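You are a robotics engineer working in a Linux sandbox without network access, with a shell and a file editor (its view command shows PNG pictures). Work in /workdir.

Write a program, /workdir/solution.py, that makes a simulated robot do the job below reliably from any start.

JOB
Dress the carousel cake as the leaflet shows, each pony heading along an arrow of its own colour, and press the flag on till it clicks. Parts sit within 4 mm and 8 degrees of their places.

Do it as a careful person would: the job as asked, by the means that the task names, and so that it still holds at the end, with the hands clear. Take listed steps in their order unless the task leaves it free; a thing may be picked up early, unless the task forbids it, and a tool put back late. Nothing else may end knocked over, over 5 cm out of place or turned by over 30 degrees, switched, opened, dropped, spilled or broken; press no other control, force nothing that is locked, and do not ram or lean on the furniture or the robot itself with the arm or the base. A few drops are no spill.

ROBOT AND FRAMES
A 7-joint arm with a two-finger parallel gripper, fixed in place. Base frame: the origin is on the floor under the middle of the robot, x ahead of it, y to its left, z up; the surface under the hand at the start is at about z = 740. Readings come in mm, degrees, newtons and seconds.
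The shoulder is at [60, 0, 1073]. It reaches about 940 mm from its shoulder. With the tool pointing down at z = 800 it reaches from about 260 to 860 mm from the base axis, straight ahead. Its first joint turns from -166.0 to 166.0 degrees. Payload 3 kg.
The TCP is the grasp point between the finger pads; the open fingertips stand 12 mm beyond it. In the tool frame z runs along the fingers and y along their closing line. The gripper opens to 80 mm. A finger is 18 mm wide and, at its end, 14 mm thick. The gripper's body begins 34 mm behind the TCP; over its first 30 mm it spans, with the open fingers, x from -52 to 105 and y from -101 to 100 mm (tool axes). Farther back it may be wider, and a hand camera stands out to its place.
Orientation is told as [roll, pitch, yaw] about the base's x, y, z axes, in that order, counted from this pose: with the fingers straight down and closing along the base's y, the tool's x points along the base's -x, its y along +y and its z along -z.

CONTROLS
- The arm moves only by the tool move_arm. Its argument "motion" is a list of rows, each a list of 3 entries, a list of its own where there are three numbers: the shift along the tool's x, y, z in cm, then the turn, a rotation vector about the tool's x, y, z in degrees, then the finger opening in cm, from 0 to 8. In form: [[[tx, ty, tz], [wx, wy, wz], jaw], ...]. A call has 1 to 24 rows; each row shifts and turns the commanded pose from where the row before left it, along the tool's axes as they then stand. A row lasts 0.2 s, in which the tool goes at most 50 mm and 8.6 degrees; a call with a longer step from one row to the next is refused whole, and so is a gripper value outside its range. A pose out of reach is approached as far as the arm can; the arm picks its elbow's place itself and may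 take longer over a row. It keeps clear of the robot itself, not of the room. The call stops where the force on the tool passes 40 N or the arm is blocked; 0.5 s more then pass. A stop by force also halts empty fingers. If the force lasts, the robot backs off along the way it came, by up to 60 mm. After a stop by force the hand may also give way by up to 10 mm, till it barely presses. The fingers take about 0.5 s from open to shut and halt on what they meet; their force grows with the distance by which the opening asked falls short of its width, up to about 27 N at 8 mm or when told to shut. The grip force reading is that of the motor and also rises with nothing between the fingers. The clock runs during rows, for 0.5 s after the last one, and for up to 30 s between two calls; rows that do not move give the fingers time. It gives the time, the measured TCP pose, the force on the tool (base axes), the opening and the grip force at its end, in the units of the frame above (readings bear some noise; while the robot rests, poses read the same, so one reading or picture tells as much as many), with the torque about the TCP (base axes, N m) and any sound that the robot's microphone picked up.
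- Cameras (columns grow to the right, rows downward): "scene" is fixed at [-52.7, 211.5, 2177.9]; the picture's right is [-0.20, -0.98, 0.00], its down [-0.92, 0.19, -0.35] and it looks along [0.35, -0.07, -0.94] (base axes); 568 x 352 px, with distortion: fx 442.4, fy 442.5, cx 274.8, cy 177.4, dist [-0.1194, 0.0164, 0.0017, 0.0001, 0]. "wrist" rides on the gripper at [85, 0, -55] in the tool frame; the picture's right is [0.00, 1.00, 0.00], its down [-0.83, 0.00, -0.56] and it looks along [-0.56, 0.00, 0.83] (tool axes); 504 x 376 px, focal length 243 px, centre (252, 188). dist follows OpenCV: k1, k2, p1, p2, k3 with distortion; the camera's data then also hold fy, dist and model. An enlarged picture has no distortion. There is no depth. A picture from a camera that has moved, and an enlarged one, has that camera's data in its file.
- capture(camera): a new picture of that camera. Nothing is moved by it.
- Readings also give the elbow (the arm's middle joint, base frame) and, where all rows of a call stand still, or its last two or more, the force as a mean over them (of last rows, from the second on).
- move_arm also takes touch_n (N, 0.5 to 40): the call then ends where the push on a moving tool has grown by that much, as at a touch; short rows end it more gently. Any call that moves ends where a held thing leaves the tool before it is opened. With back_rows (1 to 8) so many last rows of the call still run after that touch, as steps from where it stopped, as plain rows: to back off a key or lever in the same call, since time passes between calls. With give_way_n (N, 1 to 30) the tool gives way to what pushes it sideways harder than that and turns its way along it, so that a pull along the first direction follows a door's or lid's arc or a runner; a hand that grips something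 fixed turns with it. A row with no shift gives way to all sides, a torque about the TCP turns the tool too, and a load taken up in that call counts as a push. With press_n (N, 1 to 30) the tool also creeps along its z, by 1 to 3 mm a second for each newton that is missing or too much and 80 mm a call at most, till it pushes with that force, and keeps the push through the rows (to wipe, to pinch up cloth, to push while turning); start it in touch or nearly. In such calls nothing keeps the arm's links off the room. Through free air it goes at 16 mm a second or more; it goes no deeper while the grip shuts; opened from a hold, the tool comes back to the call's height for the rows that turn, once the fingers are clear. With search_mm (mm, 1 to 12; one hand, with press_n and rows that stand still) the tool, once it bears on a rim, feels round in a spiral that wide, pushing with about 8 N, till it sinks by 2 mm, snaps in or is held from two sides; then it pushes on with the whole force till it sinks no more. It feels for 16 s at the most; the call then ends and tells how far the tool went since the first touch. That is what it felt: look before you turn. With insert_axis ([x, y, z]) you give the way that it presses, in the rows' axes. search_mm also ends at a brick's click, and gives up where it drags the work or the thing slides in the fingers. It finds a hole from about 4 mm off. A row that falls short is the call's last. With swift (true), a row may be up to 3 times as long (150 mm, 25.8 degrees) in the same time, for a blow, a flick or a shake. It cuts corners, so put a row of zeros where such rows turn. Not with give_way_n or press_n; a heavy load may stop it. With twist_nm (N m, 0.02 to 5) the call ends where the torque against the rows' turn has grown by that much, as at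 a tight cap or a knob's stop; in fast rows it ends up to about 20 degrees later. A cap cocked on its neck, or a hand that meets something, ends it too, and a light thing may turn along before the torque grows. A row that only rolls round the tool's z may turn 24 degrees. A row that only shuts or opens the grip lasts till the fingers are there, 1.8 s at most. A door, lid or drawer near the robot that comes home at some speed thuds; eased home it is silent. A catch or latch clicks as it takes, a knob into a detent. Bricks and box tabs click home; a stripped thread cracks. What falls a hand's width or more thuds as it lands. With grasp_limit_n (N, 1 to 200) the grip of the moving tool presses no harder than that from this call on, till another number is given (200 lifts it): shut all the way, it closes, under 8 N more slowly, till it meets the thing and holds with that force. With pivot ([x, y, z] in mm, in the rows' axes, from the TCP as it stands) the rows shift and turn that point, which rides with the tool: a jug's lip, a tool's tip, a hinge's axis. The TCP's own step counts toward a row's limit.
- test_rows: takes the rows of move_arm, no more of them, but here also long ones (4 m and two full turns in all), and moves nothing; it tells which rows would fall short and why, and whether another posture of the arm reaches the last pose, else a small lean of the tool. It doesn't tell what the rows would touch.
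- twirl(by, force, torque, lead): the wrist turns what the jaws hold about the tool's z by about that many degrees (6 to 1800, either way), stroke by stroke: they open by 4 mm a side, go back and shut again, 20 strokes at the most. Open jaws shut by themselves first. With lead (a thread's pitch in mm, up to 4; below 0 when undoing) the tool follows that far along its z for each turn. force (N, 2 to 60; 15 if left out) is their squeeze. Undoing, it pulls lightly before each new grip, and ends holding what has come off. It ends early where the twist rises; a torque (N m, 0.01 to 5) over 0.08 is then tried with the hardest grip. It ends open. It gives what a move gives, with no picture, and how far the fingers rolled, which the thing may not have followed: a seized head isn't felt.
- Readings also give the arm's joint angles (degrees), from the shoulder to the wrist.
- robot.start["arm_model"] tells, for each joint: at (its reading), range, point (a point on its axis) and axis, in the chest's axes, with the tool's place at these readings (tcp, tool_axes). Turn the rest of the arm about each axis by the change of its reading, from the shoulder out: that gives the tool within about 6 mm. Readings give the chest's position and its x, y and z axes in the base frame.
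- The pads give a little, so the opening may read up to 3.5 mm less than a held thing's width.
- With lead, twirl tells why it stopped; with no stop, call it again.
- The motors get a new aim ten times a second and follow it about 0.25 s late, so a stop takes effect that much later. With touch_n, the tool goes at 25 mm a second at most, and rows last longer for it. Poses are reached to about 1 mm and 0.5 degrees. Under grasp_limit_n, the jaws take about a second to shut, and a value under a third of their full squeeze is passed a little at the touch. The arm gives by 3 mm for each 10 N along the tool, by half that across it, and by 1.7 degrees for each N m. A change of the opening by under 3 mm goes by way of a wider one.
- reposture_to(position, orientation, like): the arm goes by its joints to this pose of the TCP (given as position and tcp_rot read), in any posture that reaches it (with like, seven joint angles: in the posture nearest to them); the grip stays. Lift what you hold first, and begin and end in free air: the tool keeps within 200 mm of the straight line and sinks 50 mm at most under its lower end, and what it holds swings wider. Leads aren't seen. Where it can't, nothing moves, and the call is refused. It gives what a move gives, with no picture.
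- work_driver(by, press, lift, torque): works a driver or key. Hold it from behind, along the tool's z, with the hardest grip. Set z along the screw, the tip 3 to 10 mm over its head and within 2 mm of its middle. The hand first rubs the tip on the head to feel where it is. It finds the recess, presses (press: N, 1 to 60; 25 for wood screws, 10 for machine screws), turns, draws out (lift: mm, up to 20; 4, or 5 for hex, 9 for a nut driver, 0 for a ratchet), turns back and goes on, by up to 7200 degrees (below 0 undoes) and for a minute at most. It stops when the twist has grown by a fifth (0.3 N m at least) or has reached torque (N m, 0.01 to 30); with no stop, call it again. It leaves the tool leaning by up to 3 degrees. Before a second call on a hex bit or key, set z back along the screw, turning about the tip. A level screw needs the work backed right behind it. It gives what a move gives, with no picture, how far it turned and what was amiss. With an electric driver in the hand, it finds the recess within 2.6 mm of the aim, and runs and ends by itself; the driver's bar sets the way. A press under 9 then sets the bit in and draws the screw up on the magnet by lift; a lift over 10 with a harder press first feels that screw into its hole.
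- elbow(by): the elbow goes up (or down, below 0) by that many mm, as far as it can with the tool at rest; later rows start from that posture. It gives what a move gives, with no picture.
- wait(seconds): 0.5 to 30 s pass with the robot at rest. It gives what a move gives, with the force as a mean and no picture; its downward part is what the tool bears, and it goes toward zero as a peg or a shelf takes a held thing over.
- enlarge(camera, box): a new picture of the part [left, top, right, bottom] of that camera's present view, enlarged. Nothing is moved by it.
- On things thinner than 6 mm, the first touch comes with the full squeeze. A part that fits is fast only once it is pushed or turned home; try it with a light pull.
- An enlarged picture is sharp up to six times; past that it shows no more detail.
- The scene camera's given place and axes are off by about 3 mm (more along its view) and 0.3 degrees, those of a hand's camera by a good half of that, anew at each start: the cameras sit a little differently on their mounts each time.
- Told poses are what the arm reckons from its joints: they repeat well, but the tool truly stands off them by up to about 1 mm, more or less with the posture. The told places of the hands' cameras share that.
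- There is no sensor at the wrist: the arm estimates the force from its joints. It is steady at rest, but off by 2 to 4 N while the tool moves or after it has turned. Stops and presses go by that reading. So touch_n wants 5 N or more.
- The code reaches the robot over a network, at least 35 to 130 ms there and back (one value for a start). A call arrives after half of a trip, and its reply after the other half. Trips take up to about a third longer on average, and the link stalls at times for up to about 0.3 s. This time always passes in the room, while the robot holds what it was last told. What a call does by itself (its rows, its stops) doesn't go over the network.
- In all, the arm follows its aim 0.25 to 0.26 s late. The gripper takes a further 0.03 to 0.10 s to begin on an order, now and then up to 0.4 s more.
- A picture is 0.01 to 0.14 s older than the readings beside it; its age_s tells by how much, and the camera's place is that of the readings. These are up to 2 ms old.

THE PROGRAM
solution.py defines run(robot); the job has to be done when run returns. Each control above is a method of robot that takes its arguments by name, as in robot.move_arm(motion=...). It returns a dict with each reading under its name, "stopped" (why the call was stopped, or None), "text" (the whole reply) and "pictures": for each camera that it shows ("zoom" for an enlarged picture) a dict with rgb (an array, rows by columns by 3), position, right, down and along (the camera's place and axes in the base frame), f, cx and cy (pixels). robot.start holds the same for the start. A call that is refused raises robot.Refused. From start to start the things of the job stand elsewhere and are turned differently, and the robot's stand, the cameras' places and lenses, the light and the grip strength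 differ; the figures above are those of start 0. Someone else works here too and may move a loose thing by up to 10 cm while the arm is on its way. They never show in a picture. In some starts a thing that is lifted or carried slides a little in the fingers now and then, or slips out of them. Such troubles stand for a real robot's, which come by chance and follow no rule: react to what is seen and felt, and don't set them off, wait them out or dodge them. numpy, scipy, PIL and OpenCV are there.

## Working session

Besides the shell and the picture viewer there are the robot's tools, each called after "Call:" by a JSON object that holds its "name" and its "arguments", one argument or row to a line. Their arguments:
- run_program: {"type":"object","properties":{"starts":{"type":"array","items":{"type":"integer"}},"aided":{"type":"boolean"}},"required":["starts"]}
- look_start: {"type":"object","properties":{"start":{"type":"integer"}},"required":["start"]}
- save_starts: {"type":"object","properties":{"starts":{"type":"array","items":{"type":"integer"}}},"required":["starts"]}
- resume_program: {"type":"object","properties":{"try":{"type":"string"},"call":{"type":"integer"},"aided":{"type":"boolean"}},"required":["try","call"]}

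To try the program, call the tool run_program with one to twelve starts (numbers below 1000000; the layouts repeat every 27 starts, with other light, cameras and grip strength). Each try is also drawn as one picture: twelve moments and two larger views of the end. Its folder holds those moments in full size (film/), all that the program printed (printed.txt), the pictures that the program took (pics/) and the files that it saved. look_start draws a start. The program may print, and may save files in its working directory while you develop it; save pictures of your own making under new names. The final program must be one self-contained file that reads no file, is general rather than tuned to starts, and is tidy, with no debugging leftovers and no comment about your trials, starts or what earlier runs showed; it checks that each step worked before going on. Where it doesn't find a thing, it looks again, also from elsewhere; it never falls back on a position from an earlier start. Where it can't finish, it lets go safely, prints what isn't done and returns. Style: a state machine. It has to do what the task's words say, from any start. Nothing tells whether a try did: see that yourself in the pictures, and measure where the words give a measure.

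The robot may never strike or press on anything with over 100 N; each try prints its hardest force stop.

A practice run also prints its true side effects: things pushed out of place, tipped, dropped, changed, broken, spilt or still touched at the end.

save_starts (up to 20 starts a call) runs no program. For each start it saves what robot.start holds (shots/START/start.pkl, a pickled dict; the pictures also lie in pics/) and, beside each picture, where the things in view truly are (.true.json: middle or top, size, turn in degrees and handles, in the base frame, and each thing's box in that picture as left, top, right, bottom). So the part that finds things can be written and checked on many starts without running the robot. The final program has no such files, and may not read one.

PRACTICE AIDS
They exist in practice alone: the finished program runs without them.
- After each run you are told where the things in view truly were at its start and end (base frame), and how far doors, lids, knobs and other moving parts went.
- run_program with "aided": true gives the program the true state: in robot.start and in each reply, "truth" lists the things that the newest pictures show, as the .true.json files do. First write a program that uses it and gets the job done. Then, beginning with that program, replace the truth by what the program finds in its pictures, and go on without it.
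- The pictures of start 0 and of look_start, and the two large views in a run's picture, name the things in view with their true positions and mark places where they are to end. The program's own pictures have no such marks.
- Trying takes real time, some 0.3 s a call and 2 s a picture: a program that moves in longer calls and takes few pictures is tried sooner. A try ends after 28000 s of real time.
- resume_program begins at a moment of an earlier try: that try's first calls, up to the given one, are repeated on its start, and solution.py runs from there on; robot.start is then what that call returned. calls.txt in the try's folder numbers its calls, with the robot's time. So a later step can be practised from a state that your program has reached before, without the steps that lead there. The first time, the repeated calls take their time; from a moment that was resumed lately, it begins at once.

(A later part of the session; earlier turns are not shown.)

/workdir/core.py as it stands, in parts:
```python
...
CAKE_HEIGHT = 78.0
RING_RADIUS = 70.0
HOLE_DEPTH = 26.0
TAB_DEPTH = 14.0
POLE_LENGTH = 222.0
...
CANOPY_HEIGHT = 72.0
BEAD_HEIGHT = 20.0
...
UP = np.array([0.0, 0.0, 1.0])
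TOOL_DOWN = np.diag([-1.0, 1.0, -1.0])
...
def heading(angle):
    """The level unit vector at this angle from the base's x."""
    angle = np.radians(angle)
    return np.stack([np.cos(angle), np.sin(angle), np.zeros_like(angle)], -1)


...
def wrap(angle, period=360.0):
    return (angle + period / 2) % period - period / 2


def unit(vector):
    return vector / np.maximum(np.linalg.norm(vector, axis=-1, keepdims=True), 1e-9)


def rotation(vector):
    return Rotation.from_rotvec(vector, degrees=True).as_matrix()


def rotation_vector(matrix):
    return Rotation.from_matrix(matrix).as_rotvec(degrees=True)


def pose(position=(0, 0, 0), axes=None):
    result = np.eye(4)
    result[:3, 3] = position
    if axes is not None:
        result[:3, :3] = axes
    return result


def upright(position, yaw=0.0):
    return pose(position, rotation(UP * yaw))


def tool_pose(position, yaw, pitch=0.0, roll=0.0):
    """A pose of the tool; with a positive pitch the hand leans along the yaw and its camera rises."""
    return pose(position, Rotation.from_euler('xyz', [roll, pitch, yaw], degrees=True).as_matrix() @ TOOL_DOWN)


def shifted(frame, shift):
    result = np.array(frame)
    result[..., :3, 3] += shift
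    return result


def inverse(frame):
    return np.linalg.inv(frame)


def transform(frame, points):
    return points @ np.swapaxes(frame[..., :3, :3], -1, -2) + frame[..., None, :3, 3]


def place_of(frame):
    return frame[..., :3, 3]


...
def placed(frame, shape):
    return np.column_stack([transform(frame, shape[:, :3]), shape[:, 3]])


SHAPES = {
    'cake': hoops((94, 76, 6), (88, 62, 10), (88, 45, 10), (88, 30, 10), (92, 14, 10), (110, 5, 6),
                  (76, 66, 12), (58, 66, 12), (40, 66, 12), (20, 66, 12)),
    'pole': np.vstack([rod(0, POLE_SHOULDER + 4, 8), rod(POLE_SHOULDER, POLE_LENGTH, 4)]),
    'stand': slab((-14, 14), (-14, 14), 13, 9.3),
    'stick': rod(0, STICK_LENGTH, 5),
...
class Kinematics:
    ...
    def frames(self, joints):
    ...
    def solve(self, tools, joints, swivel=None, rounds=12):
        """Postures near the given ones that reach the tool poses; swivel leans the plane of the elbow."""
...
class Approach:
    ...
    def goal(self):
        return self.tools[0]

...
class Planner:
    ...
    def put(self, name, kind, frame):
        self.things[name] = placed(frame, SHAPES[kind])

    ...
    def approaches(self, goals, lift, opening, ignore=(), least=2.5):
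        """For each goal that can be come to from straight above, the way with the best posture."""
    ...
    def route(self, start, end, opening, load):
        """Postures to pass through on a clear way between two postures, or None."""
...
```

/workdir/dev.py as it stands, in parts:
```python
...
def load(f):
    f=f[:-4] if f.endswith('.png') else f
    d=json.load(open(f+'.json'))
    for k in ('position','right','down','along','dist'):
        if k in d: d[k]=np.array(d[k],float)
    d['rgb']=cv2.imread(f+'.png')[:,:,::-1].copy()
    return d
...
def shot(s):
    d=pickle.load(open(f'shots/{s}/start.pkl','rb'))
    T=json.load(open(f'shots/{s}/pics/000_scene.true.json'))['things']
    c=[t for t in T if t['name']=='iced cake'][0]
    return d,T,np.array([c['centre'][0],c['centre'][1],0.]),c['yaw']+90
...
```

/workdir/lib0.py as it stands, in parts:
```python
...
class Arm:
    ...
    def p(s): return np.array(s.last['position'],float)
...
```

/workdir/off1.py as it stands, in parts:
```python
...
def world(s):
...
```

```bash
cd /workdir; cat > off3.py <<'E'
import json,numpy as np
from core import *
from dev import shot
for s in range(30):
    d,T,c,psi=shot(s)
    W=json.load(open(f'shots/{s}/pics/000_wrist.true.json'))['things']
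    cake=upright(c,psi); out=''
    for n in ('canopy','bead','flag'):
        t=[t for t in T+W if n in t['name']]
        if t:
            t=t[0]; p=np.array(t['centre'],float)
            if n=='flag': p-=15*heading(float(t['yaw']))
            l=transform(inverse(cake),p[None])[0]
            out+=' %s (%4.0f,%4.0f) z%3.0f yaw%4.0f r%3.0f'%(n,l[0],l[1],t['foot_top_z'][0],wrap(t['yaw']-psi),np.hypot(*l[:2]))
        else: out+=' %s none'%n
    print(s,np.round(transform(inverse(cake),np.array([d['position']]))[0]),d['tcp_rot'],out)
E
python3 off3.py; tail -30 runs/009_start11/printed.txt | cut -c1-260
```

```text
0 [ -20.    9. 1089.] [0.0, 0.1, 0.2]  canopy (   4,-360) z752 yaw  76 r360 bead ( -11,-210) z752 yaw  99 r210 flag none
1 [-368.  287. 1111.] [0.0, 0.0, 0.0]  canopy (  30,-330) z752 yaw -90 r331 bead ( 163,  -1) z740 yaw 154 r163 flag none
2 [-156.  139. 1025.] [0.0, -0.1, 0.1]  canopy (  17,-381) z752 yaw  65 r381 bead ( -31,-213) z752 yaw-108 r215 flag none
3 [  34.  126. 1027.] [0.0, 0.0, 0.0]  canopy (  -9,-351) z752 yaw-168 r351 bead ( 126,-211) z752 yaw   9 r246 flag none
4 [-290.  275. 1036.] [0.1, 0.0, 0.0]  canopy ( -13,-403) z752 yaw-145 r403 bead ( 174,  58) z740 yaw  24 r183 flag none
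5 [-221.  209. 1048.] [0.1, 0.2, -0.1]  canopy ( -27,-390) z752 yaw 170 r391 bead (-132,-213) z752 yaw 152 r251 flag none
6 [ -28. -240. 1079.] [0.0, 0.0, 0.0]  canopy (  10,-376) z752 yaw  -5 r376 bead ( -98,-141) z752 yaw 177 r172 flag none
7 [ -20.   83. 1129.] [0.0, 0.0, 0.0]  canopy (  17,-378) z752 yaw  75 r378 bead (-135,-240) z752 yaw -87 r275 flag none
8 [ -58. -175. 1038.] [0.0, 0.0, 0.1]  canopy ( -52,-365) z752 yaw -76 r369 bead (-143,-208) z752 yaw -18 r252 flag none
9 [  13.   96. 1128.] [0.1, 0.0, 0.0]  canopy (  44,-311) z752 yaw-179 r314 bead ( -78,-264) z752 yaw-167 r275 flag none
10 [  -5.  -66. 1049.] [0.1, 0.0, 0.0]  canopy ( -30,-373) z752 yaw   9 r375 bead ( 173,  63) z740 yaw-147 r184 flag none
11 [ -24.  -12. 1115.] [0.0, 0.0, 0.1]  canopy ( -44,-314) z752 yaw -94 r317 bead (-129,-147) z752 yaw -39 r196 flag none
12 [  -5. -106. 1042.] [-0.1, -0.1, 0.2]  canopy (  30,-330) z752 yaw -90 r332 bead (-110,-275) z752 yaw   7 r296 flag none
13 [  42.  167. 1026.] [0.0, 0.0, -0.1]  canopy ( -56,-368) z752 yaw 115 r373 bead (  11,-204) z752 yaw-143 r205 flag none
14 [-191.  234. 1025.] [0.0, 0.0, 0.0]  canopy ( -37,-404) z752 yaw-120 r406 bead (   8,-156) z752 yaw-109 r156 flag none
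15 [-289.  217. 1026.] [0.0, -0.1, 0.0]  canopy (  22,-381) z752 yaw  93 r382 bead (  11,-148) z752 yaw 125 r148 flag none
16 [-222.  303. 1050.] [0.0, 0.0, 0.0]  canopy (   6,-378) z752 yaw  32 r378 bead ( 168,  93) z740 yaw -60 r192 flag none
17 [  94.  -44. 1044.] [0.0, 0.0, -0.1]  canopy (  30,-330) z752 yaw -90 r331 bead (-143,-215) z752 yaw -99 r258 flag none
18 [-237.  153. 1119.] [0.0, 0.0, 0.0]  canopy (  30,-330) z752 yaw -90 r331 bead (-110,-209) z752 yaw -12 r236 flag none
19 [-289.  235. 1109.] [0.0, 0.0, 0.0]  canopy ( -18,-356) z752 yaw 112 r357 bead ( 124,-159) z752 yaw  70 r202 flag none
20 [-259.  223. 1029.] [0.1, 0.0, -0.1]  canopy (  40,-356) z752 yaw 176 r358 bead ( 166, -21) z740 yaw -64 r167 flag none
21 [ -72. -118. 1063.] [-0.1, 0.0, -0.2]  canopy (   1,-408) z752 yaw 150 r408 bead (  21,-163) z752 yaw -47 r165 flag none
22 [ -46. -257. 1111.] [0.0, 0.0, 0.1]  canopy (  30,-330) z752 yaw -90 r331 bead (-123,-260) z752 yaw  86 r288 flag none
23 [-383.  236. 1080.] [0.0, 0.0, 0.0]  canopy (   5,-405) z752 yaw 167 r405 bead ( -69,-169) z752 yaw  92 r182 flag none
24 [-487.  186. 1131.] [0.0, 0.1, -0.1]  canopy (  30,-330) z752 yaw -90 r331 bead ( -52,-188) z752 yaw-141 r195 flag none
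25 [  -5.  -32. 1030.] [0.0, 0.1, 0.1]  canopy (   6,-384) z752 yaw  -2 r384 bead (   0,-152) z752 yaw  -7 r152 flag none
26 [-285.  243. 1104.] [0.0, 0.0, -0.1]  canopy ( -51,-351) z752 yaw  90 r355 bead ( -39,-199) z752 yaw 105 r203 flag none
27 [  85. -139. 1120.] [0.0, 0.1, 0.1]  canopy (   4,-360) z752 yaw  76 r360 bead ( -11,-210) z752 yaw  99 r210 flag none
28 [-131.  154. 1055.] [0.0, 0.0, 0.0]  canopy (  30,-330) z752 yaw -90 r331 bead ( 163,  -1) z740 yaw 154 r163 flag none
29 [-168.   64. 1088.] [0.0, 0.0, -0.1]  canopy (  17,-381) z752 yaw  65 r381 bead ( -31,-213) z752 yaw-108 r215 flag none
go [521.0, -289.0, 822.0] -> [520.1, -289.1, 822.5] [-0.4, 0.1, -0.4] F [1.2, 1.3, 3.8] T [-0.34, 0.47, -0.2] op 25.3 29.5 J [11, 32, -41, 126, 38, 34, -57]  t 126.0 []
go [521.0, -289.0, 844.0] -> [519.5, -288.9, 843.9] [-0.4, 0.1, -0.3] F [0.8, 1.6, -2.0] T [-0.45, 0.17, -0.37] op 25.3 29.8 J [13, 29, -44, 127, 34, 36, -55]  t 127.2 []
go [521.0, -289.0, 1114.0] -> [519.1, -289.7, 1114.8] [-0.4, 0.1, -0.3] F [0.9, 0.2, -0.7] T [-0.13, 0.11, -0.38] op 25.3 28.9 J [32, -6, -62, 115, -6, 68, -28]  t 129.5 []
go [565.0, 25.0, 1115.0] -> [563.8, 24.3, 1115.0] [0.0, -0.2, 0.0] F [1.8, -0.9, 0.9] T [0.0, 0.03, -0.16] op 25.3 29.2 J [41, -12, -36, 122, -7, 67, 8]  t 132.7 []
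go [565.0, 25.0, 1055.0] -> [564.4, 24.1, 1054.1] [-0.1, -0.1, 0.0] F [0.5, 0.3, 1.3] T [-0.33, 0.29, -0.24] op 25.3 28.8 J [40, -8, -36, 128, -6, 58, 7]  t 134.5 []
go [565.0, 25.0, 970.0] -> [564.3, 24.1, 992.6] [-0.1, -0.2, 0.0] F [-3.2, 1.2, 0.0] T [-0.21, -0.35, 0.26] op 25.3 29.2 J [40, -2, -37, 133, -2, 48, 4] stopped in row 14: the force on the tool changed by as much  t 138.0 []
go [564.3, 24.1, 992.6] -> [564.2, 24.1, 992.6] [-0.1, -0.2, 0.0] F [-2.7, 1.7, -1.1] T [-0.29, -0.34, 0.28] op 45.3 0.0 J [40, -2, -37, 133, -2, 48, 4]  t 139.2 []
go [565.0, 25.0, 1130.0] -> [564.8, 25.0, 1129.8] [0.0, -0.2, 0.0] F [-3.2, 0.9, 0.0] T [-0.09, -0.34, 0.1] op 45.3 0.2 J [38, -12, -33, 121, -7, 69, 8]  t 140.7 []
[{'name': 'striped canopy', 'centre': [565.0, 25.0, 958.0], 'size': [185.0, 185.0, 72.0], 'yaw': -93.0, 'tilt': 0, 'foot_top_z': [922.0, 994.0]}]
go [436.0, -122.0, 1132.0] -> [435.5, -121.1, 1131.9] [0.0, -0.2, 0.0] F [-0.8, -1.4, -1.3] T [0.22, 0.11, 0.03] op 50.2 0.1 J [26, -38, -36, 138, -22, 75, 2]  t 142.5 []
go [436.0, -122.0, 812.0] -> [435.9, -121.6, 811.5] [-0.2, -0.2, 0.0] F [0.0, 0.1, 1.0] T [0.02, -0.06, 0.04] op 50.2 0.1 J [30, 14, -41, 155, 32, 17, -41]  t 145.0 []
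go [436.0, -122.0, 767.0] -> [436.1, -121.9, 766.8] [-0.3, -0.2, -0.1] F [-0.2, 0.5, 2.3] T [-0.01, -0.2, 0.15] op 50.2 0.0 J [18, 23, -25, 151, 48, 12, -53]  t 146.6 []
go [436.0, -122.0, 767.0] -> [436.1, -121.8, 766.9] [-0.3, -0.2, -0.1] F [0.3, 0.3, 1.4] T [-0.01, -0.14, 0.1] op 23.8 29.3 J [18, 22, -25, 151, 48, 12, -53]  t 147.9 []
go [436.0, -122.0, 1082.0] -> [435.9, -121.4, 1081.7] [-0.3, -0.2, -0.1] F [-0.3, -0.6, -3.0] T [0.06, -0.06, -0.07] op 23.8 29.6 J [26, -36, -39, 144, -24, 67, 2]  t 150.3 []
go [565.0, 25.0, 1055.0] -> [565.9, 25.9, 1054.5] [-0.2, -0.2, -0.1] F [-0.5, -0.6, 1.1] T [0.2, 0.1, 0.06] op 23.8 29.0 J [42, -8, -38, 128, -6, 58, 7]  t 152.3 []
go [565.0, 25.0, 970.0] -> [566.5, 25.2, 1008.2] [-0.2, -0.2, -0.1] F [-0.7, 0.2, 1.8] T [-0.16, -0.22, -0.03] op 23.8 28.8 J [41, -3, -38, 132, -3, 51, 5] stopped in row 11: the force on the tool changed by as much  t 155.1 []
go [566.5, 25.2, 1008.2] -> [566.6, 25.2, 1008.2] [-0.2, -0.2, -0.1] F [-0.3, -0.4, 1.4] T [-0.1, -0.22, 0.01] op 39.8 0.0 J [41, -3, -38, 132, -3, 51, 5]  t 156.5 []
go [565.0, 25.0, 1130.0] -> [564.0, 25.1, 1130.4] [-0.2, -0.4, 0.0] F [-2.9, 0.9, -1.4] T [-0.07, -0.53, -0.11] op 39.8 0.0 J [40, -12, -34, 121, -7, 69, 9]  t 157.6 []
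go [577.9, -155.1, 1132.0] -> [577.4, -154.9, 1132.1] [-0.1, -0.3, 70.0] F [-0.3, -0.9, 0.7] T [-0.02, -0.17, -0.29] op 29.8 0.1 J [41, -6, -56, 114, -5, 70, -83]  t 160.0 []
go [577.9, -155.1, 852.0] -> [577.3, -155.4, 851.7] [-0.1, -0.2, 69.7] F [-1.1, -2.7, 0.9] T [0.24, -0.18, -0.23] op 29.8 0.0 J [27, 26, -42, 128, 31, 36, -108]  t 161.9 []
go [577.9, -155.1, 792.0] -> [581.5, -156.5, 797.2] [-0.7, -0.6, 69.9] F [-2.8, -1.6, 2.3] T [-0.06, -0.39, -0.27] op 29.8 0.0 J [22, 34, -35, 126, 40, 31, -114]  t 163.8 ['the forearm leant on something, up to 34 N']
go [577.9, -155.1, 792.0] -> [580.7, -156.8, 797.2] [-0.8, -0.5, 69.6] F [-2.2, -1.4, 2.4] T [-0.04, -0.32, -0.25] op 3.3 29.2 J [22, 34, -35, 126, 40, 31, -114]  t 165.2 ['the forearm leant on something, up to 34 N']
go [577.9, -155.1, 1102.0] -> [577.5, -154.7, 1102.3] [-0.1, -0.2, 69.9] F [-1.3, -3.6, 1.0] T [0.35, -0.2, -0.3] op 3.3 29.1 J [43, -5, -58, 117, -4, 66, -83]  t 167.1 ['the forearm leant on something, up to 32 N']
go [565.0, 25.0, 1072.0] -> [564.8, 25.5, 1071.8] [-0.1, -0.2, 69.9] F [0.7, -2.4, 1.7] T [0.18, 0.15, -0.1] op 3.3 29.2 J [50, -10, -45, 127, -8, 61, -61]  t 169.1 []
go [565.0, 25.0, 1020.0] -> [565.5, 25.4, 1059.0] [-0.1, -0.2, 69.9] F [-2.4, 1.8, -0.1] T [-0.12, -0.43, -0.24] op 3.3 29.4 J [50, -9, -46, 128, -7, 59, -62] stopped in row 7: the force on the tool changed by as much a t 171.2 ['heard: snap']
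go [565.5, 25.4, 1044.0] -> [565.5, 25.9, 1059.0] [-0.1, -0.2, 69.9] F [0.6, -1.7, 0.3] T [0.19, 0.26, 0.18] op 3.3 29.0 J [50, -9, -45, 128, -7, 59, -61] stopped in row 5: the force on the tool changed by as much a t 172.8 []
[{'name': 'wooden bead', 'centre': [566.0, 26.0, 1004.0], 'size': [25.0, 25.0, 20.0], 'yaw': -36.0, 'tilt': 0, 'foot_top_z': [994.0, 1014.0]}, {'name': 'pennant flag', 'centre': [571.0, 40.0, 1048.0], 'size': [46.0, 16.0, 68.0], 'yaw': 69.0, 'tilt': 0, 'foot_t
go [565.5, 25.9, 1059.0] -> [565.5, 25.8, 1059.0] [-0.1, -0.2, 69.9] F [1.3, -1.2, -0.6] T [0.18, 0.29, 0.16] op 30.3 0.0 J [50, -9, -45, 128, -7, 59, -62]  t 174.3 []
go [565.0, 25.0, 1170.0] -> [564.5, 24.0, 1169.4] [-0.2, -0.3, 69.9] F [1.5, -3.9, 0.2] T [0.46, 0.25, 0.09] op 30.3 0.1 J [48, -14, -41, 116, -9, 75, -60]  t 175.5 []
[{'name': 'wooden bead', 'centre': [565.0, 25.0, 1004.0], 'size': [25.0, 25.0, 20.0], 'yaw': -36.0, 'tilt': 0, 'foot_top_z': [994.0, 1014.0]}, {'name': 'pennant flag', 'centre': [570.0, 39.0, 1049.0], 'size': [46.0, 16.0, 68.0], 'yaw': 69.0, 'tilt': 0, 'foot_t
```

```bash
cd /workdir; python3 - <<'E'
import pickle,numpy as np
for s in range(0,30,3):
    d=pickle.load(open(f'shots/{s}/start.pkl','rb'))
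    if s==0: print(d.keys()); print(d['text'])
    for k,p in d['pictures'].items():
        print(s,k,{a:(np.round(b,4).tolist() if not isinstance(b,str) else b) for a,b in p.items() if a not in('rgb','right','down')},p['rgb'].shape)
E
cat runs/009_start11/pics/120_zoom.json; grep -n "heard" -r runs/*/calls.txt | head -3; head -5 runs/009_start11/calls.txt | cut -c1-300
```

```text
dict_keys(['stopped', 'text', 't', 'position', 'tcp_rot', 'wrist_force', 'ft_torque', 'opening', 'finger_force', 'joint angles', 'elbow', 'chest position', 'chest axes', 'pictures', 'arm_model'])
t: 0.0
position: [394.8, 134.3, 1088.7]
tcp_rot: [0.0, 0.1, 0.2]
wrist_force: [0.0, 0.0, 0.0]
ft_torque: [0.0, 0.0, 0.0]
opening: 79.9
finger_force: 0.1
joint angles: [20.2, -34.4, 1.5, 149.0, 0.9, 65.6, 20.9]
elbow: [-44.9, -36.0, 1380.1]
chest position: [0.0, 0.0, 1073.0]
chest axes: [[1.0, 0.0, 0.0], [0.0, 1.0, 0.0], [0.0, 0.0, 1.0]]
0 scene {'position': [-52.7, 211.5, 2177.9], 'along': [0.3469, -0.0711, -0.9352], 'f': 442.4, 'cx': 274.8, 'cy': 177.4, 'fy': 442.5, 'dist': [-0.1194, 0.0164, 0.0017, 0.0001, 0.0], 'model': 'radial', 'age_s': 0.124} (352, 568, 3)
0 wrist {'position': [309.1, 134.5, 1143.0], 'along': [0.5603, 0.0008, -0.8283], 'f': 243.3, 'cx': 252.0, 'cy': 188.0, 'age_s': 0.105} (376, 504, 3)
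3 scene {'position': [-28.0, -385.0, 1639.2], 'along': [0.4533, 0.4083, -0.7924], 'f': 422.8, 'cx': 274.8, 'cy': 177.4, 'fy': 422.9, 'dist': [-0.1194, 0.0164, 0.0017, 0.0001, 0.0], 'model': 'radial', 'age_s': 0.044} (352, 568, 3)
3 wrist {'position': [364.1, 301.2, 1081.1], 'along': [0.5647, 0.0015, -0.8253], 'f': 243.3, 'cx': 252.0, 'cy': 188.0, 'age_s': 0.027} (376, 504, 3)
6 scene {'position': [97.3, 743.0, 1653.9], 'along': [0.3969, -0.4621, -0.7931], 'f': 370.2, 'cx': 274.8, 'cy': 177.4, 'fy': 370.3, 'dist': [-0.1194, 0.0164, 0.0017, 0.0001, 0.0], 'model': 'radial', 'age_s': 0.074} (352, 568, 3)
6 wrist {'position': [352.6, -14.0, 1133.3], 'along': [0.5634, 0.0017, -0.8262], 'f': 243.3, 'cx': 252.0, 'cy': 188.0, 'age_s': 0.082} (376, 504, 3)
9 scene {'position': [705.8, -312.4, 1486.5], 'along': [-0.3182, 0.7067, -0.6319], 'f': 396.7, 'cx': 274.8, 'cy': 177.4, 'fy': 396.8, 'dist': [-0.1194, 0.0164, 0.0017, 0.0001, 0.0], 'model': 'radial', 'age_s': 0.074} (352, 568, 3)
9 wrist {'position': [166.9, 493.4, 1182.2], 'along': [0.5626, 0.0014, -0.8267], 'f': 243.3, 'cx': 252.0, 'cy': 188.0, 'age_s': 0.074} (376, 504, 3)
12 scene {'position': [213.2, 159.6, 1864.1], 'along': [0.1217, 0.3294, -0.9363], 'f': 430.8, 'cx': 274.8, 'cy': 177.4, 'fy': 430.9, 'dist': [-0.1194, 0.0164, 0.0017, 0.0001, 0.0], 'model': 'radial', 'age_s': 0.066} (352, 568, 3)
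12 wrist {'position': [297.2, 409.6, 1096.2], 'along': [0.5638, 0.0017, -0.8259], 'f': 243.3, 'cx': 252.0, 'cy': 188.0, 'age_s': 0.034} (376, 504, 3)
15 scene {'position': [139.8, 11.2, 1824.4], 'along': [0.1535, 0.419, -0.8949], 'f': 436.7, 'cx': 274.8, 'cy': 177.4, 'fy': 436.8, 'dist': [-0.1194, 0.0164, 0.0017, 0.0001, 0.0], 'model': 'radial', 'age_s': 0.036} (352, 568, 3)
15 wrist {'position': [-167.1, 402.0, 1080.1], 'along': [0.5647, -0.0006, -0.8253], 'f': 243.3, 'cx': 252.0, 'cy': 188.0, 'age_s': 0.044} (376, 504, 3)
18 scene {'position': [473.6, -345.4, 1408.5], 'along': [-0.1025, 0.8409, -0.5313], 'f': 433.1, 'cx': 274.8, 'cy': 177.4, 'fy': 433.3, 'dist': [-0.1194, 0.0164, 0.0017, 0.0001, 0.0], 'model': 'radial', 'age_s': 0.039} (352, 568, 3)
18 wrist {'position': [-85.2, 464.1, 1172.8], 'along': [0.5635, 0.001, -0.8262], 'f': 243.3, 'cx': 252.0, 'cy': 188.0, 'age_s': 0.028} (376, 504, 3)
21 scene {'position': [231.7, 107.9, 1865.3], 'along': [0.1194, 0.3031, -0.9455], 'f': 422.2, 'cx': 274.8, 'cy': 177.4, 'fy': 422.3, 'dist': [-0.1194, 0.0164, 0.0017, 0.0001, 0.0], 'model': 'radial', 'age_s': 0.101} (352, 568, 3)
21 wrist {'position': [294.8, 317.9, 1117.2], 'along': [0.5613, -0.0039, -0.8275], 'f': 243.3, 'cx': 252.0, 'cy': 188.0, 'age_s': 0.025} (376, 504, 3)
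24 scene {'position': [-128.6, 397.3, 1894.7], 'along': [0.4071, 0.1666, -0.8981], 'f': 442.4, 'cx': 274.8, 'cy': 177.4, 'fy': 442.5, 'dist': [-0.1194, 0.0164, 0.0017, 0.0001, 0.0], 'model': 'radial', 'age_s': 0.056} (352, 568, 3)
24 wrist {'position': [-214.0, 310.8, 1185.0], 'along': [0.5604, -0.0012, -0.8282], 'f': 243.3, 'cx': 252.0, 'cy': 188.0, 'age_s': 0.039} (376, 504, 3)
27 scene {'position': [-166.0, 766.0, 1930.7], 'along': [0.4354, -0.4524, -0.7783], 'f': 442.4, 'cx': 274.8, 'cy': 177.4, 'fy': 442.5, 'dist': [-0.1194, 0.0164, 0.0017, 0.0001, 0.0], 'model': 'radial', 'age_s': 0.033} (352, 568, 3)
27 wrist {'position': [414.9, -14.2, 1174.2], 'along': [0.5614, 0.0017, -0.8275], 'f': 243.3, 'cx': 252.0, 'cy': 188.0, 'age_s': 0.046} (376, 504, 3)
{"position": [145.5, -778.3, 1875.2], "right": [0.8683, -0.4961, 0.0], "down": [-0.3865, -0.6764, -0.627], "along": [0.3111, 0.5444, -0.779], "f": 2068.3, "cx": 145.6, "cy": -157.1, "age_s": 0.047}1 1.6 s move_arm
2 3.3 s move_arm
3 4.7 s move_arm
4 4.7 s capture
5 6.3 s move_arm
```

```bash
cd /workdir; cat > src/c_arm.py <<'E'


# ----------------------------------------------------------------------------------------------
# Moving the arm
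# ----------------------------------------------------------------------------------------------
class Trouble(Exception):
    """A step did not work out."""


class Dropped(Trouble):
    """The held part has left the fingers."""


class Arm:
    """Moves the tool and keeps track of the pose that it was last told to hold."""

    def __init__(self, robot, planner):
        self.robot, self.planner = robot, planner
        self.reading = robot.start
        self.aim = self.tool
        self.jaw = min(self.opening, 80.0)
        self.load = None
        self.held_width = None

    @property
    def tool(self):
        roll, pitch, yaw = self.reading['tcp_rot']
        return tool_pose(self.reading['position'], yaw, pitch, roll)

    @property
    def joints(self):
        return np.array(self.reading['joint angles'], float)

    @property
    def opening(self):
        return self.reading['opening']

    def heard(self, *sounds):
        lines = [line for line in self.reading['text'].splitlines() if line.startswith('heard')]
        return any(sound in line for line in lines for sound in sounds)

    def _take(self, reading):
        """Keeps a reply and tells whether the call ran to its end."""
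        self.reading = reading
        if self.held_width is not None and self.opening < 0.4 * self.held_width:
            self.aim, self.load, self.held_width = self.tool, None, None
            raise Dropped('the part slipped out of the fingers')
        return not reading['stopped']

    def move(self, goal, step=40.0, rest=0, **options):
        """Goes straight to a pose; False if the call was stopped on the way."""
        start = self.aim
        shift = place_of(goal) - place_of(start)
        turn = rotation_vector(start[:3, :3].T @ goal[:3, :3])
        count = int(max(1, np.ceil(np.linalg.norm(shift) / step), np.ceil(np.linalg.norm(turn) / 7)))
        rows = [[(shift @ start[:3, :3] @ rotation(turn * index / count) / count / 10).tolist(),
                 (turn / count).tolist(), self.jaw / 10] for index in range(count)]
        rows += [[[0, 0, 0], [0, 0, 0], self.jaw / 10]] * rest
        self.aim = np.array(goal)
        for first in range(0, len(rows), 24):
            if not self._take(self.robot.move_arm(motion=rows[first:first + 24], **options)):
                way = unit(shift)
                got = (place_of(self.tool) - place_of(start)) @ way
                self.aim = shifted(goal, way * got - shift)
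                if np.linalg.norm(turn) > 2 or np.linalg.norm(place_of(self.aim) - place_of(self.tool)) > 4:
                    self.aim = self.tool
                return False
        return True

    def move_freely(self, goal, step=40.0):
        if not self.move(goal, step):
            raise Trouble(f'the arm was stopped: {self.reading["stopped"]}')

    def corrected(self, goal, point=(0, 0, 0)):
        """The pose to ask for so that a point riding with the tool gets to where it is in the goal pose."""
        point = np.array([point], float)
        miss = (transform(self.aim, point) - transform(self.tool, point))[0]
        return shifted(goal, np.clip(miss, -3, 3))

    def set_jaw(self, opening):
        self.jaw = float(opening)
        self._take(self.robot.move_arm(motion=[[[0, 0, 0], [0, 0, 0], self.jaw / 10]] * 2))

    def release(self, opening):
        self.load = self.held_width = None
        self.set_jaw(opening)

    def repose(self, joints):
        """Goes by the joints to a posture, in legs short enough to stay on the checked way."""
        start = self.joints
        count = int(np.abs((joints - start) / [35, 35, 45, 35, 60, 45, 100]).max()) + 1
        for share in np.arange(1, count + 1) / count:
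            posture = start + share * (joints - start)
            self.aim = self.planner.kinematics.tool(posture)[0]
            angles = Rotation.from_matrix(self.aim[:3, :3] @ TOOL_DOWN).as_euler('xyz', degrees=True)
            try:
                arrived = self._take(self.robot.reposture_to(
                    position=place_of(self.aim).tolist(), orientation=angles.tolist(), like=posture.tolist()))
            except self.robot.Refused as refusal:
                self.aim = self.tool
                raise Trouble(f'the move was refused: {refusal}')
            if not arrived:
                self.aim = self.tool
                raise Trouble(f'the arm was stopped: {self.reading["stopped"]}')

    def travel(self, joints):
        way = self.planner.route(self.joints, joints, max(self.opening, self.jaw), self.load)
        if way is None:
            raise Trouble('no clear way for the arm')
        for posture in way:
            if np.abs(posture - self.joints).max() > 0.3:
                self.repose(posture)
E
cat > src/d1_pictures.py <<'E'


# ----------------------------------------------------------------------------------------------
# Pictures
# ----------------------------------------------------------------------------------------------
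class Picture:
    """A picture with its camera; the mounting errors, as far as they are known, are shared between pictures."""

    def __init__(self, data, camera, mounting):
        self.rgb, self.camera, self.mounting = data['rgb'], camera, mounting
        axes = np.column_stack([data['right'], data['down'], data['along']])
        self.told = pose(data['position'], Rotation.from_matrix(axes).as_matrix())
        self.focal = np.array([data['f'], data.get('fy', data['f'])], float)
        self.centre = np.array([data['cx'], data['cy']], float)
        self.distortion = np.array(data['dist'], float) if 'dist' in data else None
        self.size = np.array(self.rgb.shape[1::-1])

    @property
    def frame(self):
        return self.told @ self.mounting[self.camera]

    @property
    def eye(self):
        return place_of(self.frame)

    def project(self, points, frame=None):
        """Pixel coordinates of points; those that the lens cannot see land far outside."""
        frame = self.frame if frame is None else frame
        local = (np.asarray(points, float) - frame[:3, 3]) @ frame[:3, :3]
        plane = local[..., :2] / np.maximum(local[..., 2:], 1e-3)
        square = (plane ** 2).sum(-1, keepdims=True)
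        if self.distortion is not None:
            k1, k2, p1, p2, k3 = self.distortion
            plane = (plane * (1 + square * (k1 + square * (k2 + square * k3)) + 2 * (plane @ [p2, p1])[..., None])
                     + square * [p2, p1])
        return np.where((square < 2.0) & (local[..., 2:] > 1), plane * self.focal + self.centre, -1e4)

    def rays(self, pixels):
        plane = (np.asarray(pixels, float).reshape(-1, 2) - self.centre) / self.focal
        if self.distortion is not None:
            plane = cv2.undistortPoints(plane[:, None], np.eye(3), self.distortion)[:, 0]
        return unit(np.column_stack([plane, np.ones(len(plane))]) @ self.frame[:3, :3].T)

    def on_level(self, pixels, height):
        rays = self.rays(pixels)
        return self.eye + rays * (height - self.eye[2]) / np.minimum(rays[:, 2:], -1e-3)

    def shows(self, pixels, border=1.0):
        return ((pixels > border) & (pixels < self.size - border)).all(-1)


class Cameras:
    """Takes pictures, whole or enlarged round a place."""

    def __init__(self, robot, arm):
        self.robot, self.arm = robot, arm
        self.mounting = {'wrist': np.eye(4), 'scene': np.eye(4)}
        self.first = {name: Picture(data, name, self.mounting) for name, data in robot.start['pictures'].items()}
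        self.on_tool = inverse(arm.tool) @ self.first['wrist'].told

    def whole(self, camera='wrist'):
        return Picture(self.robot.capture(camera=camera)['pictures'][camera], camera, self.mounting)

    def enlarged(self, points, camera='wrist'):
        """A picture that just holds these points."""
        lens = self.first[camera]
        pixels = lens.project(points, self.arm.tool @ self.on_tool if camera == 'wrist' else None)
        pixels = np.clip(pixels, 0, lens.size)
        low, high = pixels.min(0), pixels.max(0)
        half = lens.size * np.clip(((high - low + 8) / lens.size).max(), 1 / 6, 1) / 2
        if half[0] > 0.45 * lens.size[0]:
            return self.whole(camera)
        middle = np.clip((low + high) / 2, half, lens.size - half)
        box = [int(round(value)) for value in (*(middle - half), *(middle + half))]
        return Picture(self.robot.enlarge(camera=camera, box=box)['pictures']['zoom'], camera, self.mounting)

    def viewing_pose(self, target, distance, yaw, pitch):
        """The tool pose from which the hand's camera looks at a target."""
        tool = tool_pose((0, 0, 0), yaw, pitch)
        camera = tool @ self.on_tool
        return shifted(tool, target - camera[:3, 2] * distance - place_of(camera))
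E
cat > build.sh <<'E'
cat src/[a-e]*.py > core.py
E
cat > src/e1_transfers.py <<'E'


# ----------------------------------------------------------------------------------------------
# How each part is taken and set down
# ----------------------------------------------------------------------------------------------
def grip(x, z, yaw, pitch, penalty=0.0):
    """A pose of the tool in a part's frame, with the cost of using it."""
    return tool_pose((x, 0, z), yaw, pitch), penalty


class Handling:
    """Grips of a kind of part, its width between the pads, the opening round it and the lifts at both ends."""

    def __init__(self, grips, width, opening, lifts, spins=(0,)):
        self.grips, self.width, self.opening, self.lifts, self.spins = grips, width, opening, lifts, spins


ALL_ROUND = tuple(range(0, 360, 30))
HANDLING = {
    'pole': Handling([grip(0, 198, 0, 0)], 8, 30, (110, 75), ALL_ROUND),
    'stick': Handling([grip(0, 123, 0, 0), grip(0, 123, 0, -15, 8)], 10, 30, (160, 150), ALL_ROUND),
    'pony': Handling([grip(-17, 43, 180, 27), grip(16, 47, 0, 27), grip(-19, 42, 180, 21, 3), grip(18, 47, 0, 22, 3)],
                     8, 22, (160, 190)),
    'canopy': Handling([grip(0, 72, 0, 0)], 26, 52, (215, 110), ALL_ROUND),
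    'bead': Handling([grip(0, 15, 0, 0), grip(0, 17, 0, 20, 4), grip(0, 17, 0, -20, 6), grip(0, 18, 0, 35, 8)],
                     25, 46, (200, 80), ALL_ROUND),
    'flag': Handling([grip(0, 42, yaw, pitch, abs(pitch) / 5) for yaw in (0, 180) for pitch in (0, 20, -20, 35)],
                     4, 26, (200, 70)),
}
RELAY_GRIPS = [grip(x, z, yaw, pitch, 3) for x, z in ((-14, 40), (14, 46)) for yaw in (0, 180) for pitch in (-16, 0, 16)]


class Part:
    def __init__(self, name, kind, frame, colour=None):
        self.name, self.kind, self.frame, self.colour = name, kind, frame, colour


class Transfer:
    """A way to take a part from where it is to a seat, with one grip."""

    def __init__(self, part, seat, grip_pose, pick, place, cost):
        self.part, self.seat, self.grip, self.pick, self.place, self.cost = part, seat, grip_pose, pick, place, cost


def ways_to(planner, part, frames, grips, lift, ignore):
    """For each grip, the approaches to the part as it would stand in any of these frames."""
    goals = [frame @ tool for frame in frames for tool, _ in grips]
    found = planner.approaches(goals, lift, HANDLING[part.kind].opening, ignore)
    return [[way for way in found if way.index % len(grips) == index] for index in range(len(grips))]


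def best_transfer(planner, part, seats, grips=None, ignore=()):
    """The cheapest transfer of a part to any of the seats, given as (frame, penalty), or None."""
    handling = HANDLING[part.kind]
    grips = grips or handling.grips
    ignore = [part.name, *ignore]
    picks = ways_to(planner, part, [part.frame @ upright((0, 0, 0), spin) for spin in handling.spins], grips,
                    handling.lifts[0], ignore)
    usable = [index for index, ways in enumerate(picks) if ways]
    if not usable:
        return None
    grips, picks = [grips[index] for index in usable], [picks[index] for index in usable]
    places = ways_to(planner, part, [frame for frame, _ in seats], grips, handling.lifts[1], ignore)
    best = None
    for (tool, penalty), pick_ways, place_ways in zip(grips, picks, places):
        for pick, place in itertools.product(pick_ways, place_ways):
            seat, seat_penalty = seats[place.index // len(grips)]
            cost = pick.cost + place.cost + penalty + seat_penalty + np.abs(pick.hover - place.hover).max() / 60
            if best is None or cost < best.cost:
                best = Transfer(part, seat, tool, pick, place, cost)
    return best


def spun(frame, spins, penalty=0.0):
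    return [(frame @ upright((0, 0, 0), spin), penalty) for spin in spins]


ARROW_COLOURS = ('blue', 'yellow', 'pink') * 2


def pony_seat(cake, index):
    return cake @ upright(heading(60.0 * index) * RING_RADIUS + UP * (CAKE_HEIGHT - TAB_DEPTH), 60 * index + 90)


def stick_seat(cake, index):
    return cake @ pose(heading(60.0 * index + 30) * RING_RADIUS + UP * (CAKE_HEIGHT - HOLE_DEPTH))


def axis_seat(cake, kind):
    """Where the parts on the cake's axis belong."""
    pole = CAKE_HEIGHT - HOLE_DEPTH
    bead = pole + POLE_LENGTH - 32
    height = {'pole': pole, 'canopy': bead - CANOPY_HEIGHT, 'bead': bead, 'flag': bead + BEAD_HEIGHT}[kind]
    return cake @ upright(UP * height, -90)


def pony_transfer(planner, cake, ponies, free_arrows, free_slots):
    """The next move of a pony: onto an arrow of its colour, or else into a rack slot from which it can get there."""
    def onto(pony, arrows, ignore=()):
        return best_transfer(planner, pony, [(pony_seat(cake, index), 0.0) for index in arrows], ignore=ignore)

    def cost_of(transfer):
        return 60.0 if transfer is None else transfer.cost

    names, share = [pony.name for pony in ponies], {}
    for colour in sorted({pony.colour for pony in ponies}):
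        herd = [pony for pony in ponies if pony.colour == colour]
        arrows = [index for index in free_arrows if ARROW_COLOURS[index] == colour]
        costs = {(pony, index): cost_of(onto(pony, [index], names)) for pony in herd for index in arrows}
        pairings = [list(zip(order, places)) for order in itertools.permutations(herd)
                    for places in itertools.permutations(arrows)]
        share.update(min(pairings, key=lambda pairs: sum(costs[pair] for pair in pairs)))
    direct = min((onto(pony, [index]) for pony, index in share.items()), key=cost_of, default=None)
    if direct is not None:
        return direct
    best = None
    for (pony, index), slot, spin in itertools.product(share.items(), free_slots, (0, 180)):
        seat = slot @ upright((0, 0, 0), spin)
        onward = onto(Part(pony.name, 'pony', seat), [index])
        relay = onward and best_transfer(planner, pony, [(seat, onward.cost)], HANDLING['pony'].grips + RELAY_GRIPS)
        if relay and (best is None or relay.cost < best.cost):
            best = relay
    return best
E
bash build.sh
cat > off4.py <<'E'
from off1 import *
import sys
for s in map(int,sys.argv[1:]):
    t0=time.time()
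    pl,cake,P,psi=world(s)
    parts=[Part(k,''.join(c for c in k if c.isalpha()),f,n.split()[0]) for k,(f,n) in P.items()]
    K=pl.kinematics; q=np.array(shot(s)[0]['joint angles']); q=K.solve(shifted(K.tool(q),UP*100),q[None])[0][0]
    out=[]
    def do(t):
        global q
        if t is None: out.append('NONE'); return
        p=t.part; h=HANDLING[p.kind]
        r1=pl.route(q,t.pick.hover,h.opening,None); del pl.things[p.name]
        r2=pl.route(t.pick.hover,t.place.hover,h.width,placed(inverse(t.grip),SHAPES[p.kind]))
        q=t.place.hover; p.frame=t.seat; pl.put(p.name,p.kind,t.seat)
        out.append('%s:%.0f/%s%s'%(p.kind[:2],t.cost,r1 and len(r1),r2 and len(r2)))
    of=lambda k:[p for p in parts if p.kind==k]
    pl.put('stand','stand',of('pole')[0].frame)
    do(best_transfer(pl,of('pole')[0],spun(axis_seat(cake,'pole'),ALL_ROUND)))
    pon=of('pony'); arrows=list(range(6)); slots=[]
    while pon:
        t=pony_transfer(pl,cake,pon,arrows,slots)
        if t is None: out.append('NOPONY'); break
        slots.append(t.part.frame); do(t)
        hit=[i for i in arrows if np.allclose(pony_seat(cake,i),t.seat)]
        if hit: arrows.remove(hit[0]); pon.remove(t.part)
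        else: out.append('(relay)'); slots=[f for f in slots if np.linalg.norm(place_of(f)-place_of(t.seat))>5]
    for i,p in enumerate(of('stick')): do(best_transfer(pl,p,spun(stick_seat(cake,i),ALL_ROUND)))
    do(best_transfer(pl,of('canopy')[0],spun(axis_seat(cake,'canopy'),ALL_ROUND)))
    do(best_transfer(pl,of('bead')[0],spun(axis_seat(cake,'bead'),ALL_ROUND)))
    print(s,' '.join(out),'%.0fs'%(time.time()-t0),flush=True)
E
export OMP_NUM_THREADS=1 OPENBLAS_NUM_THREADS=1; (python3 off4.py $(seq 0 2 26) > /tmp/o1 2>&1 & python3 off4.py $(seq 1 2 25) > /tmp/o2 2>&1; wait); cat /tmp/o1 /tmp/o2 | sort -n
```

```text
0 po:1/11 po:6/11 po:10/13 po:12/31 po:10/11 po:14/11 po:15/22 st:1/31 st:1/11 st:4/12 st:8/12 st:3/13 st:1/12 NONE be:5/11 17s
1 po:0/11 po:6/11 po:9/12 po:14/21 po:14/11 po:17/11 po:16/12 st:1/11 st:0/11 st:1/12 st:1/12 st:1/13 st:0/12 NONE be:14/11 12s
2 po:0/11 po:15/12 po:18/21 po:24/11 po:24/31 (relay) po:15/11 po:26/11 (relay) po:18/11 po:27/11 (relay) po:16/12 st:0/21 st:1/11 st:1/11 st:1/12 st:1/13 st:1/12 NONE be:5/11 21s
3 po:1/11 po:6/11 po:13/11 po:9/11 po:14/11 po:15/11 po:16/12 st:1/21 st:0/11 st:3/12 st:5/12 st:2/13 st:0/12 NONE be:6/11 13s
4 po:0/11 po:5/11 po:7/11 po:9/13 po:11/22 po:9/11 po:13/11 st:1/21 st:0/11 st:1/12 st:1/12 st:1/13 st:0/22 NONE be:9/11 16s
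5 po:0/11 po:13/11 po:15/12 po:15/22 po:16/21 po:25/12 po:29/21 (relay) po:17/12 st:1/21 st:0/11 st:1/12 st:0/12 st:0/13 st:0/12 NONE be:6/11 17s
6 po:0/11 po:11/11 po:10/12 po:14/21 po:16/11 po:24/12 po:27/11 (relay) po:15/12 st:1/21 st:0/11 st:1/12 st:1/12 st:1/13 st:0/12 NONE be:12/11 16s
7 po:0/11 po:6/11 po:11/11 po:14/11 po:14/11 po:15/11 po:15/11 st:1/21 st:0/11 st:1/12 st:2/12 st:1/13 st:0/12 NONE be:8/11 17s
8 po:0/11 po:13/11 po:13/11 po:10/12 po:16/21 po:24/12 po:29/21 (relay) po:17/12 st:1/21 st:0/11 st:1/12 st:1/12 st:1/13 st:0/12 NONE be:7/11 19s
9 po:0/11 po:5/11 po:9/12 po:12/22 po:9/11 po:14/11 po:14/11 st:1/21 st:0/11 st:1/12 st:1/12 st:1/13 st:0/12 NONE be:1/11 17s
10 po:0/11 po:5/11 po:9/13 po:12/22 po:9/11 po:23/11 po:23/11 (relay) po:14/12 st:1/21 st:0/11 st:1/12 st:1/12 st:1/13 st:0/12 NONE be:12/11 18s
11 po:0/11 po:5/11 po:8/11 po:10/13 po:11/22 po:9/11 po:13/11 st:1/21 st:0/11 st:1/12 st:1/12 st:1/13 st:0/12 NONE be:2/11 20s
12 po:0/11 po:12/11 po:8/12 po:14/21 po:9/11 po:24/12 po:25/21 (relay) po:14/12 st:0/21 st:0/11 st:1/12 st:0/12 st:0/13 st:0/12 NONE be:1/11 23s
13 po:0/11 po:6/11 po:10/11 po:12/12 po:13/11 po:9/11 po:14/11 st:1/21 st:0/11 st:2/12 st:2/12 st:1/13 st:0/12 NONE be:3/11 14s
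14 po:0/11 po:5/11 po:9/13 po:11/22 po:9/11 po:14/11 po:13/12 st:1/21 st:0/11 st:1/12 st:1/12 st:1/13 st:0/12 NONE be:9/11 20s
15 po:0/11 po:6/11 po:9/12 po:14/21 po:9/11 po:23/12 po:23/21 (relay) po:13/12 st:1/21 st:0/11 st:1/12 st:1/12 st:1/13 st:0/12 NONE be:11/22 20s
16 po:0/11 po:5/11 po:9/11 po:12/11 po:9/21 po:14/12 po:14/11 st:1/21 st:0/11 st:2/12 st:3/12 st:1/13 st:0/12 NONE be:5/11 14s
17 po:0/11 po:6/11 po:12/12 po:12/11 po:13/11 po:9/11 po:13/11 st:1/21 st:0/11 st:1/12 st:2/12 st:1/13 st:0/12 NONE be:7/11 16s
18 po:0/11 po:10/22 po:13/22 po:9/12 po:26/22 po:29/21 (relay) po:16/12 po:31/21 (relay) po:18/12 st:0/31 st:0/11 st:1/12 st:0/12 st:0/13 st:1/12 NONE be:1/11 25s
19 po:0/11 po:8/22 po:14/12 po:15/22 po:26/11 po:24/21 (relay) po:9/11 po:27/21 (relay) po:15/11 st:0/21 st:0/11 st:1/12 st:0/12 st:0/13 st:0/12 NONE NONE 20s
20 po:1/11 po:6/11 po:13/11 po:9/11 po:14/11 po:15/11 po:16/12 st:1/21 st:0/11 st:3/12 st:5/12 st:2/13 st:0/12 NONE NONE 12s
21 po:0/11 po:5/11 po:9/13 po:12/22 po:9/11 po:23/11 po:23/11 (relay) po:14/12 st:1/21 st:0/11 st:1/12 st:1/12 st:1/13 st:0/12 NONE be:5/22 17s
22 po:0/11 po:6/11 po:9/12 po:14/21 po:14/11 po:17/11 po:16/12 st:1/11 st:0/11 st:1/12 st:1/12 st:1/13 st:0/12 NONE be:5/11 13s
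23 po:0/11 po:6/11 po:8/13 po:12/21 po:9/11 po:23/12 po:20/21 (relay) po:11/12 st:0/21 st:0/11 st:1/12 st:0/12 st:0/13 st:0/12 NONE be:1/21 17s
24 po:0/21 po:8/22 po:14/12 po:15/22 po:26/11 po:24/21 (relay) po:9/11 po:27/21 (relay) po:15/11 st:0/21 st:0/11 st:1/12 st:0/12 st:0/13 st:0/12 NONE be:1/11 19s
25 po:1/11 po:6/11 po:10/13 po:12/31 po:10/11 po:14/11 po:15/22 st:1/21 st:1/11 st:4/12 st:8/12 st:3/13 st:1/12 NONE be:9/11 16s
26 po:0/11 po:6/11 po:9/12 po:14/21 po:14/11 po:17/11 po:16/12 st:1/11 st:0/11 st:1/12 st:1/12 st:1/13 st:0/12 NONE be:1/11 15s
```

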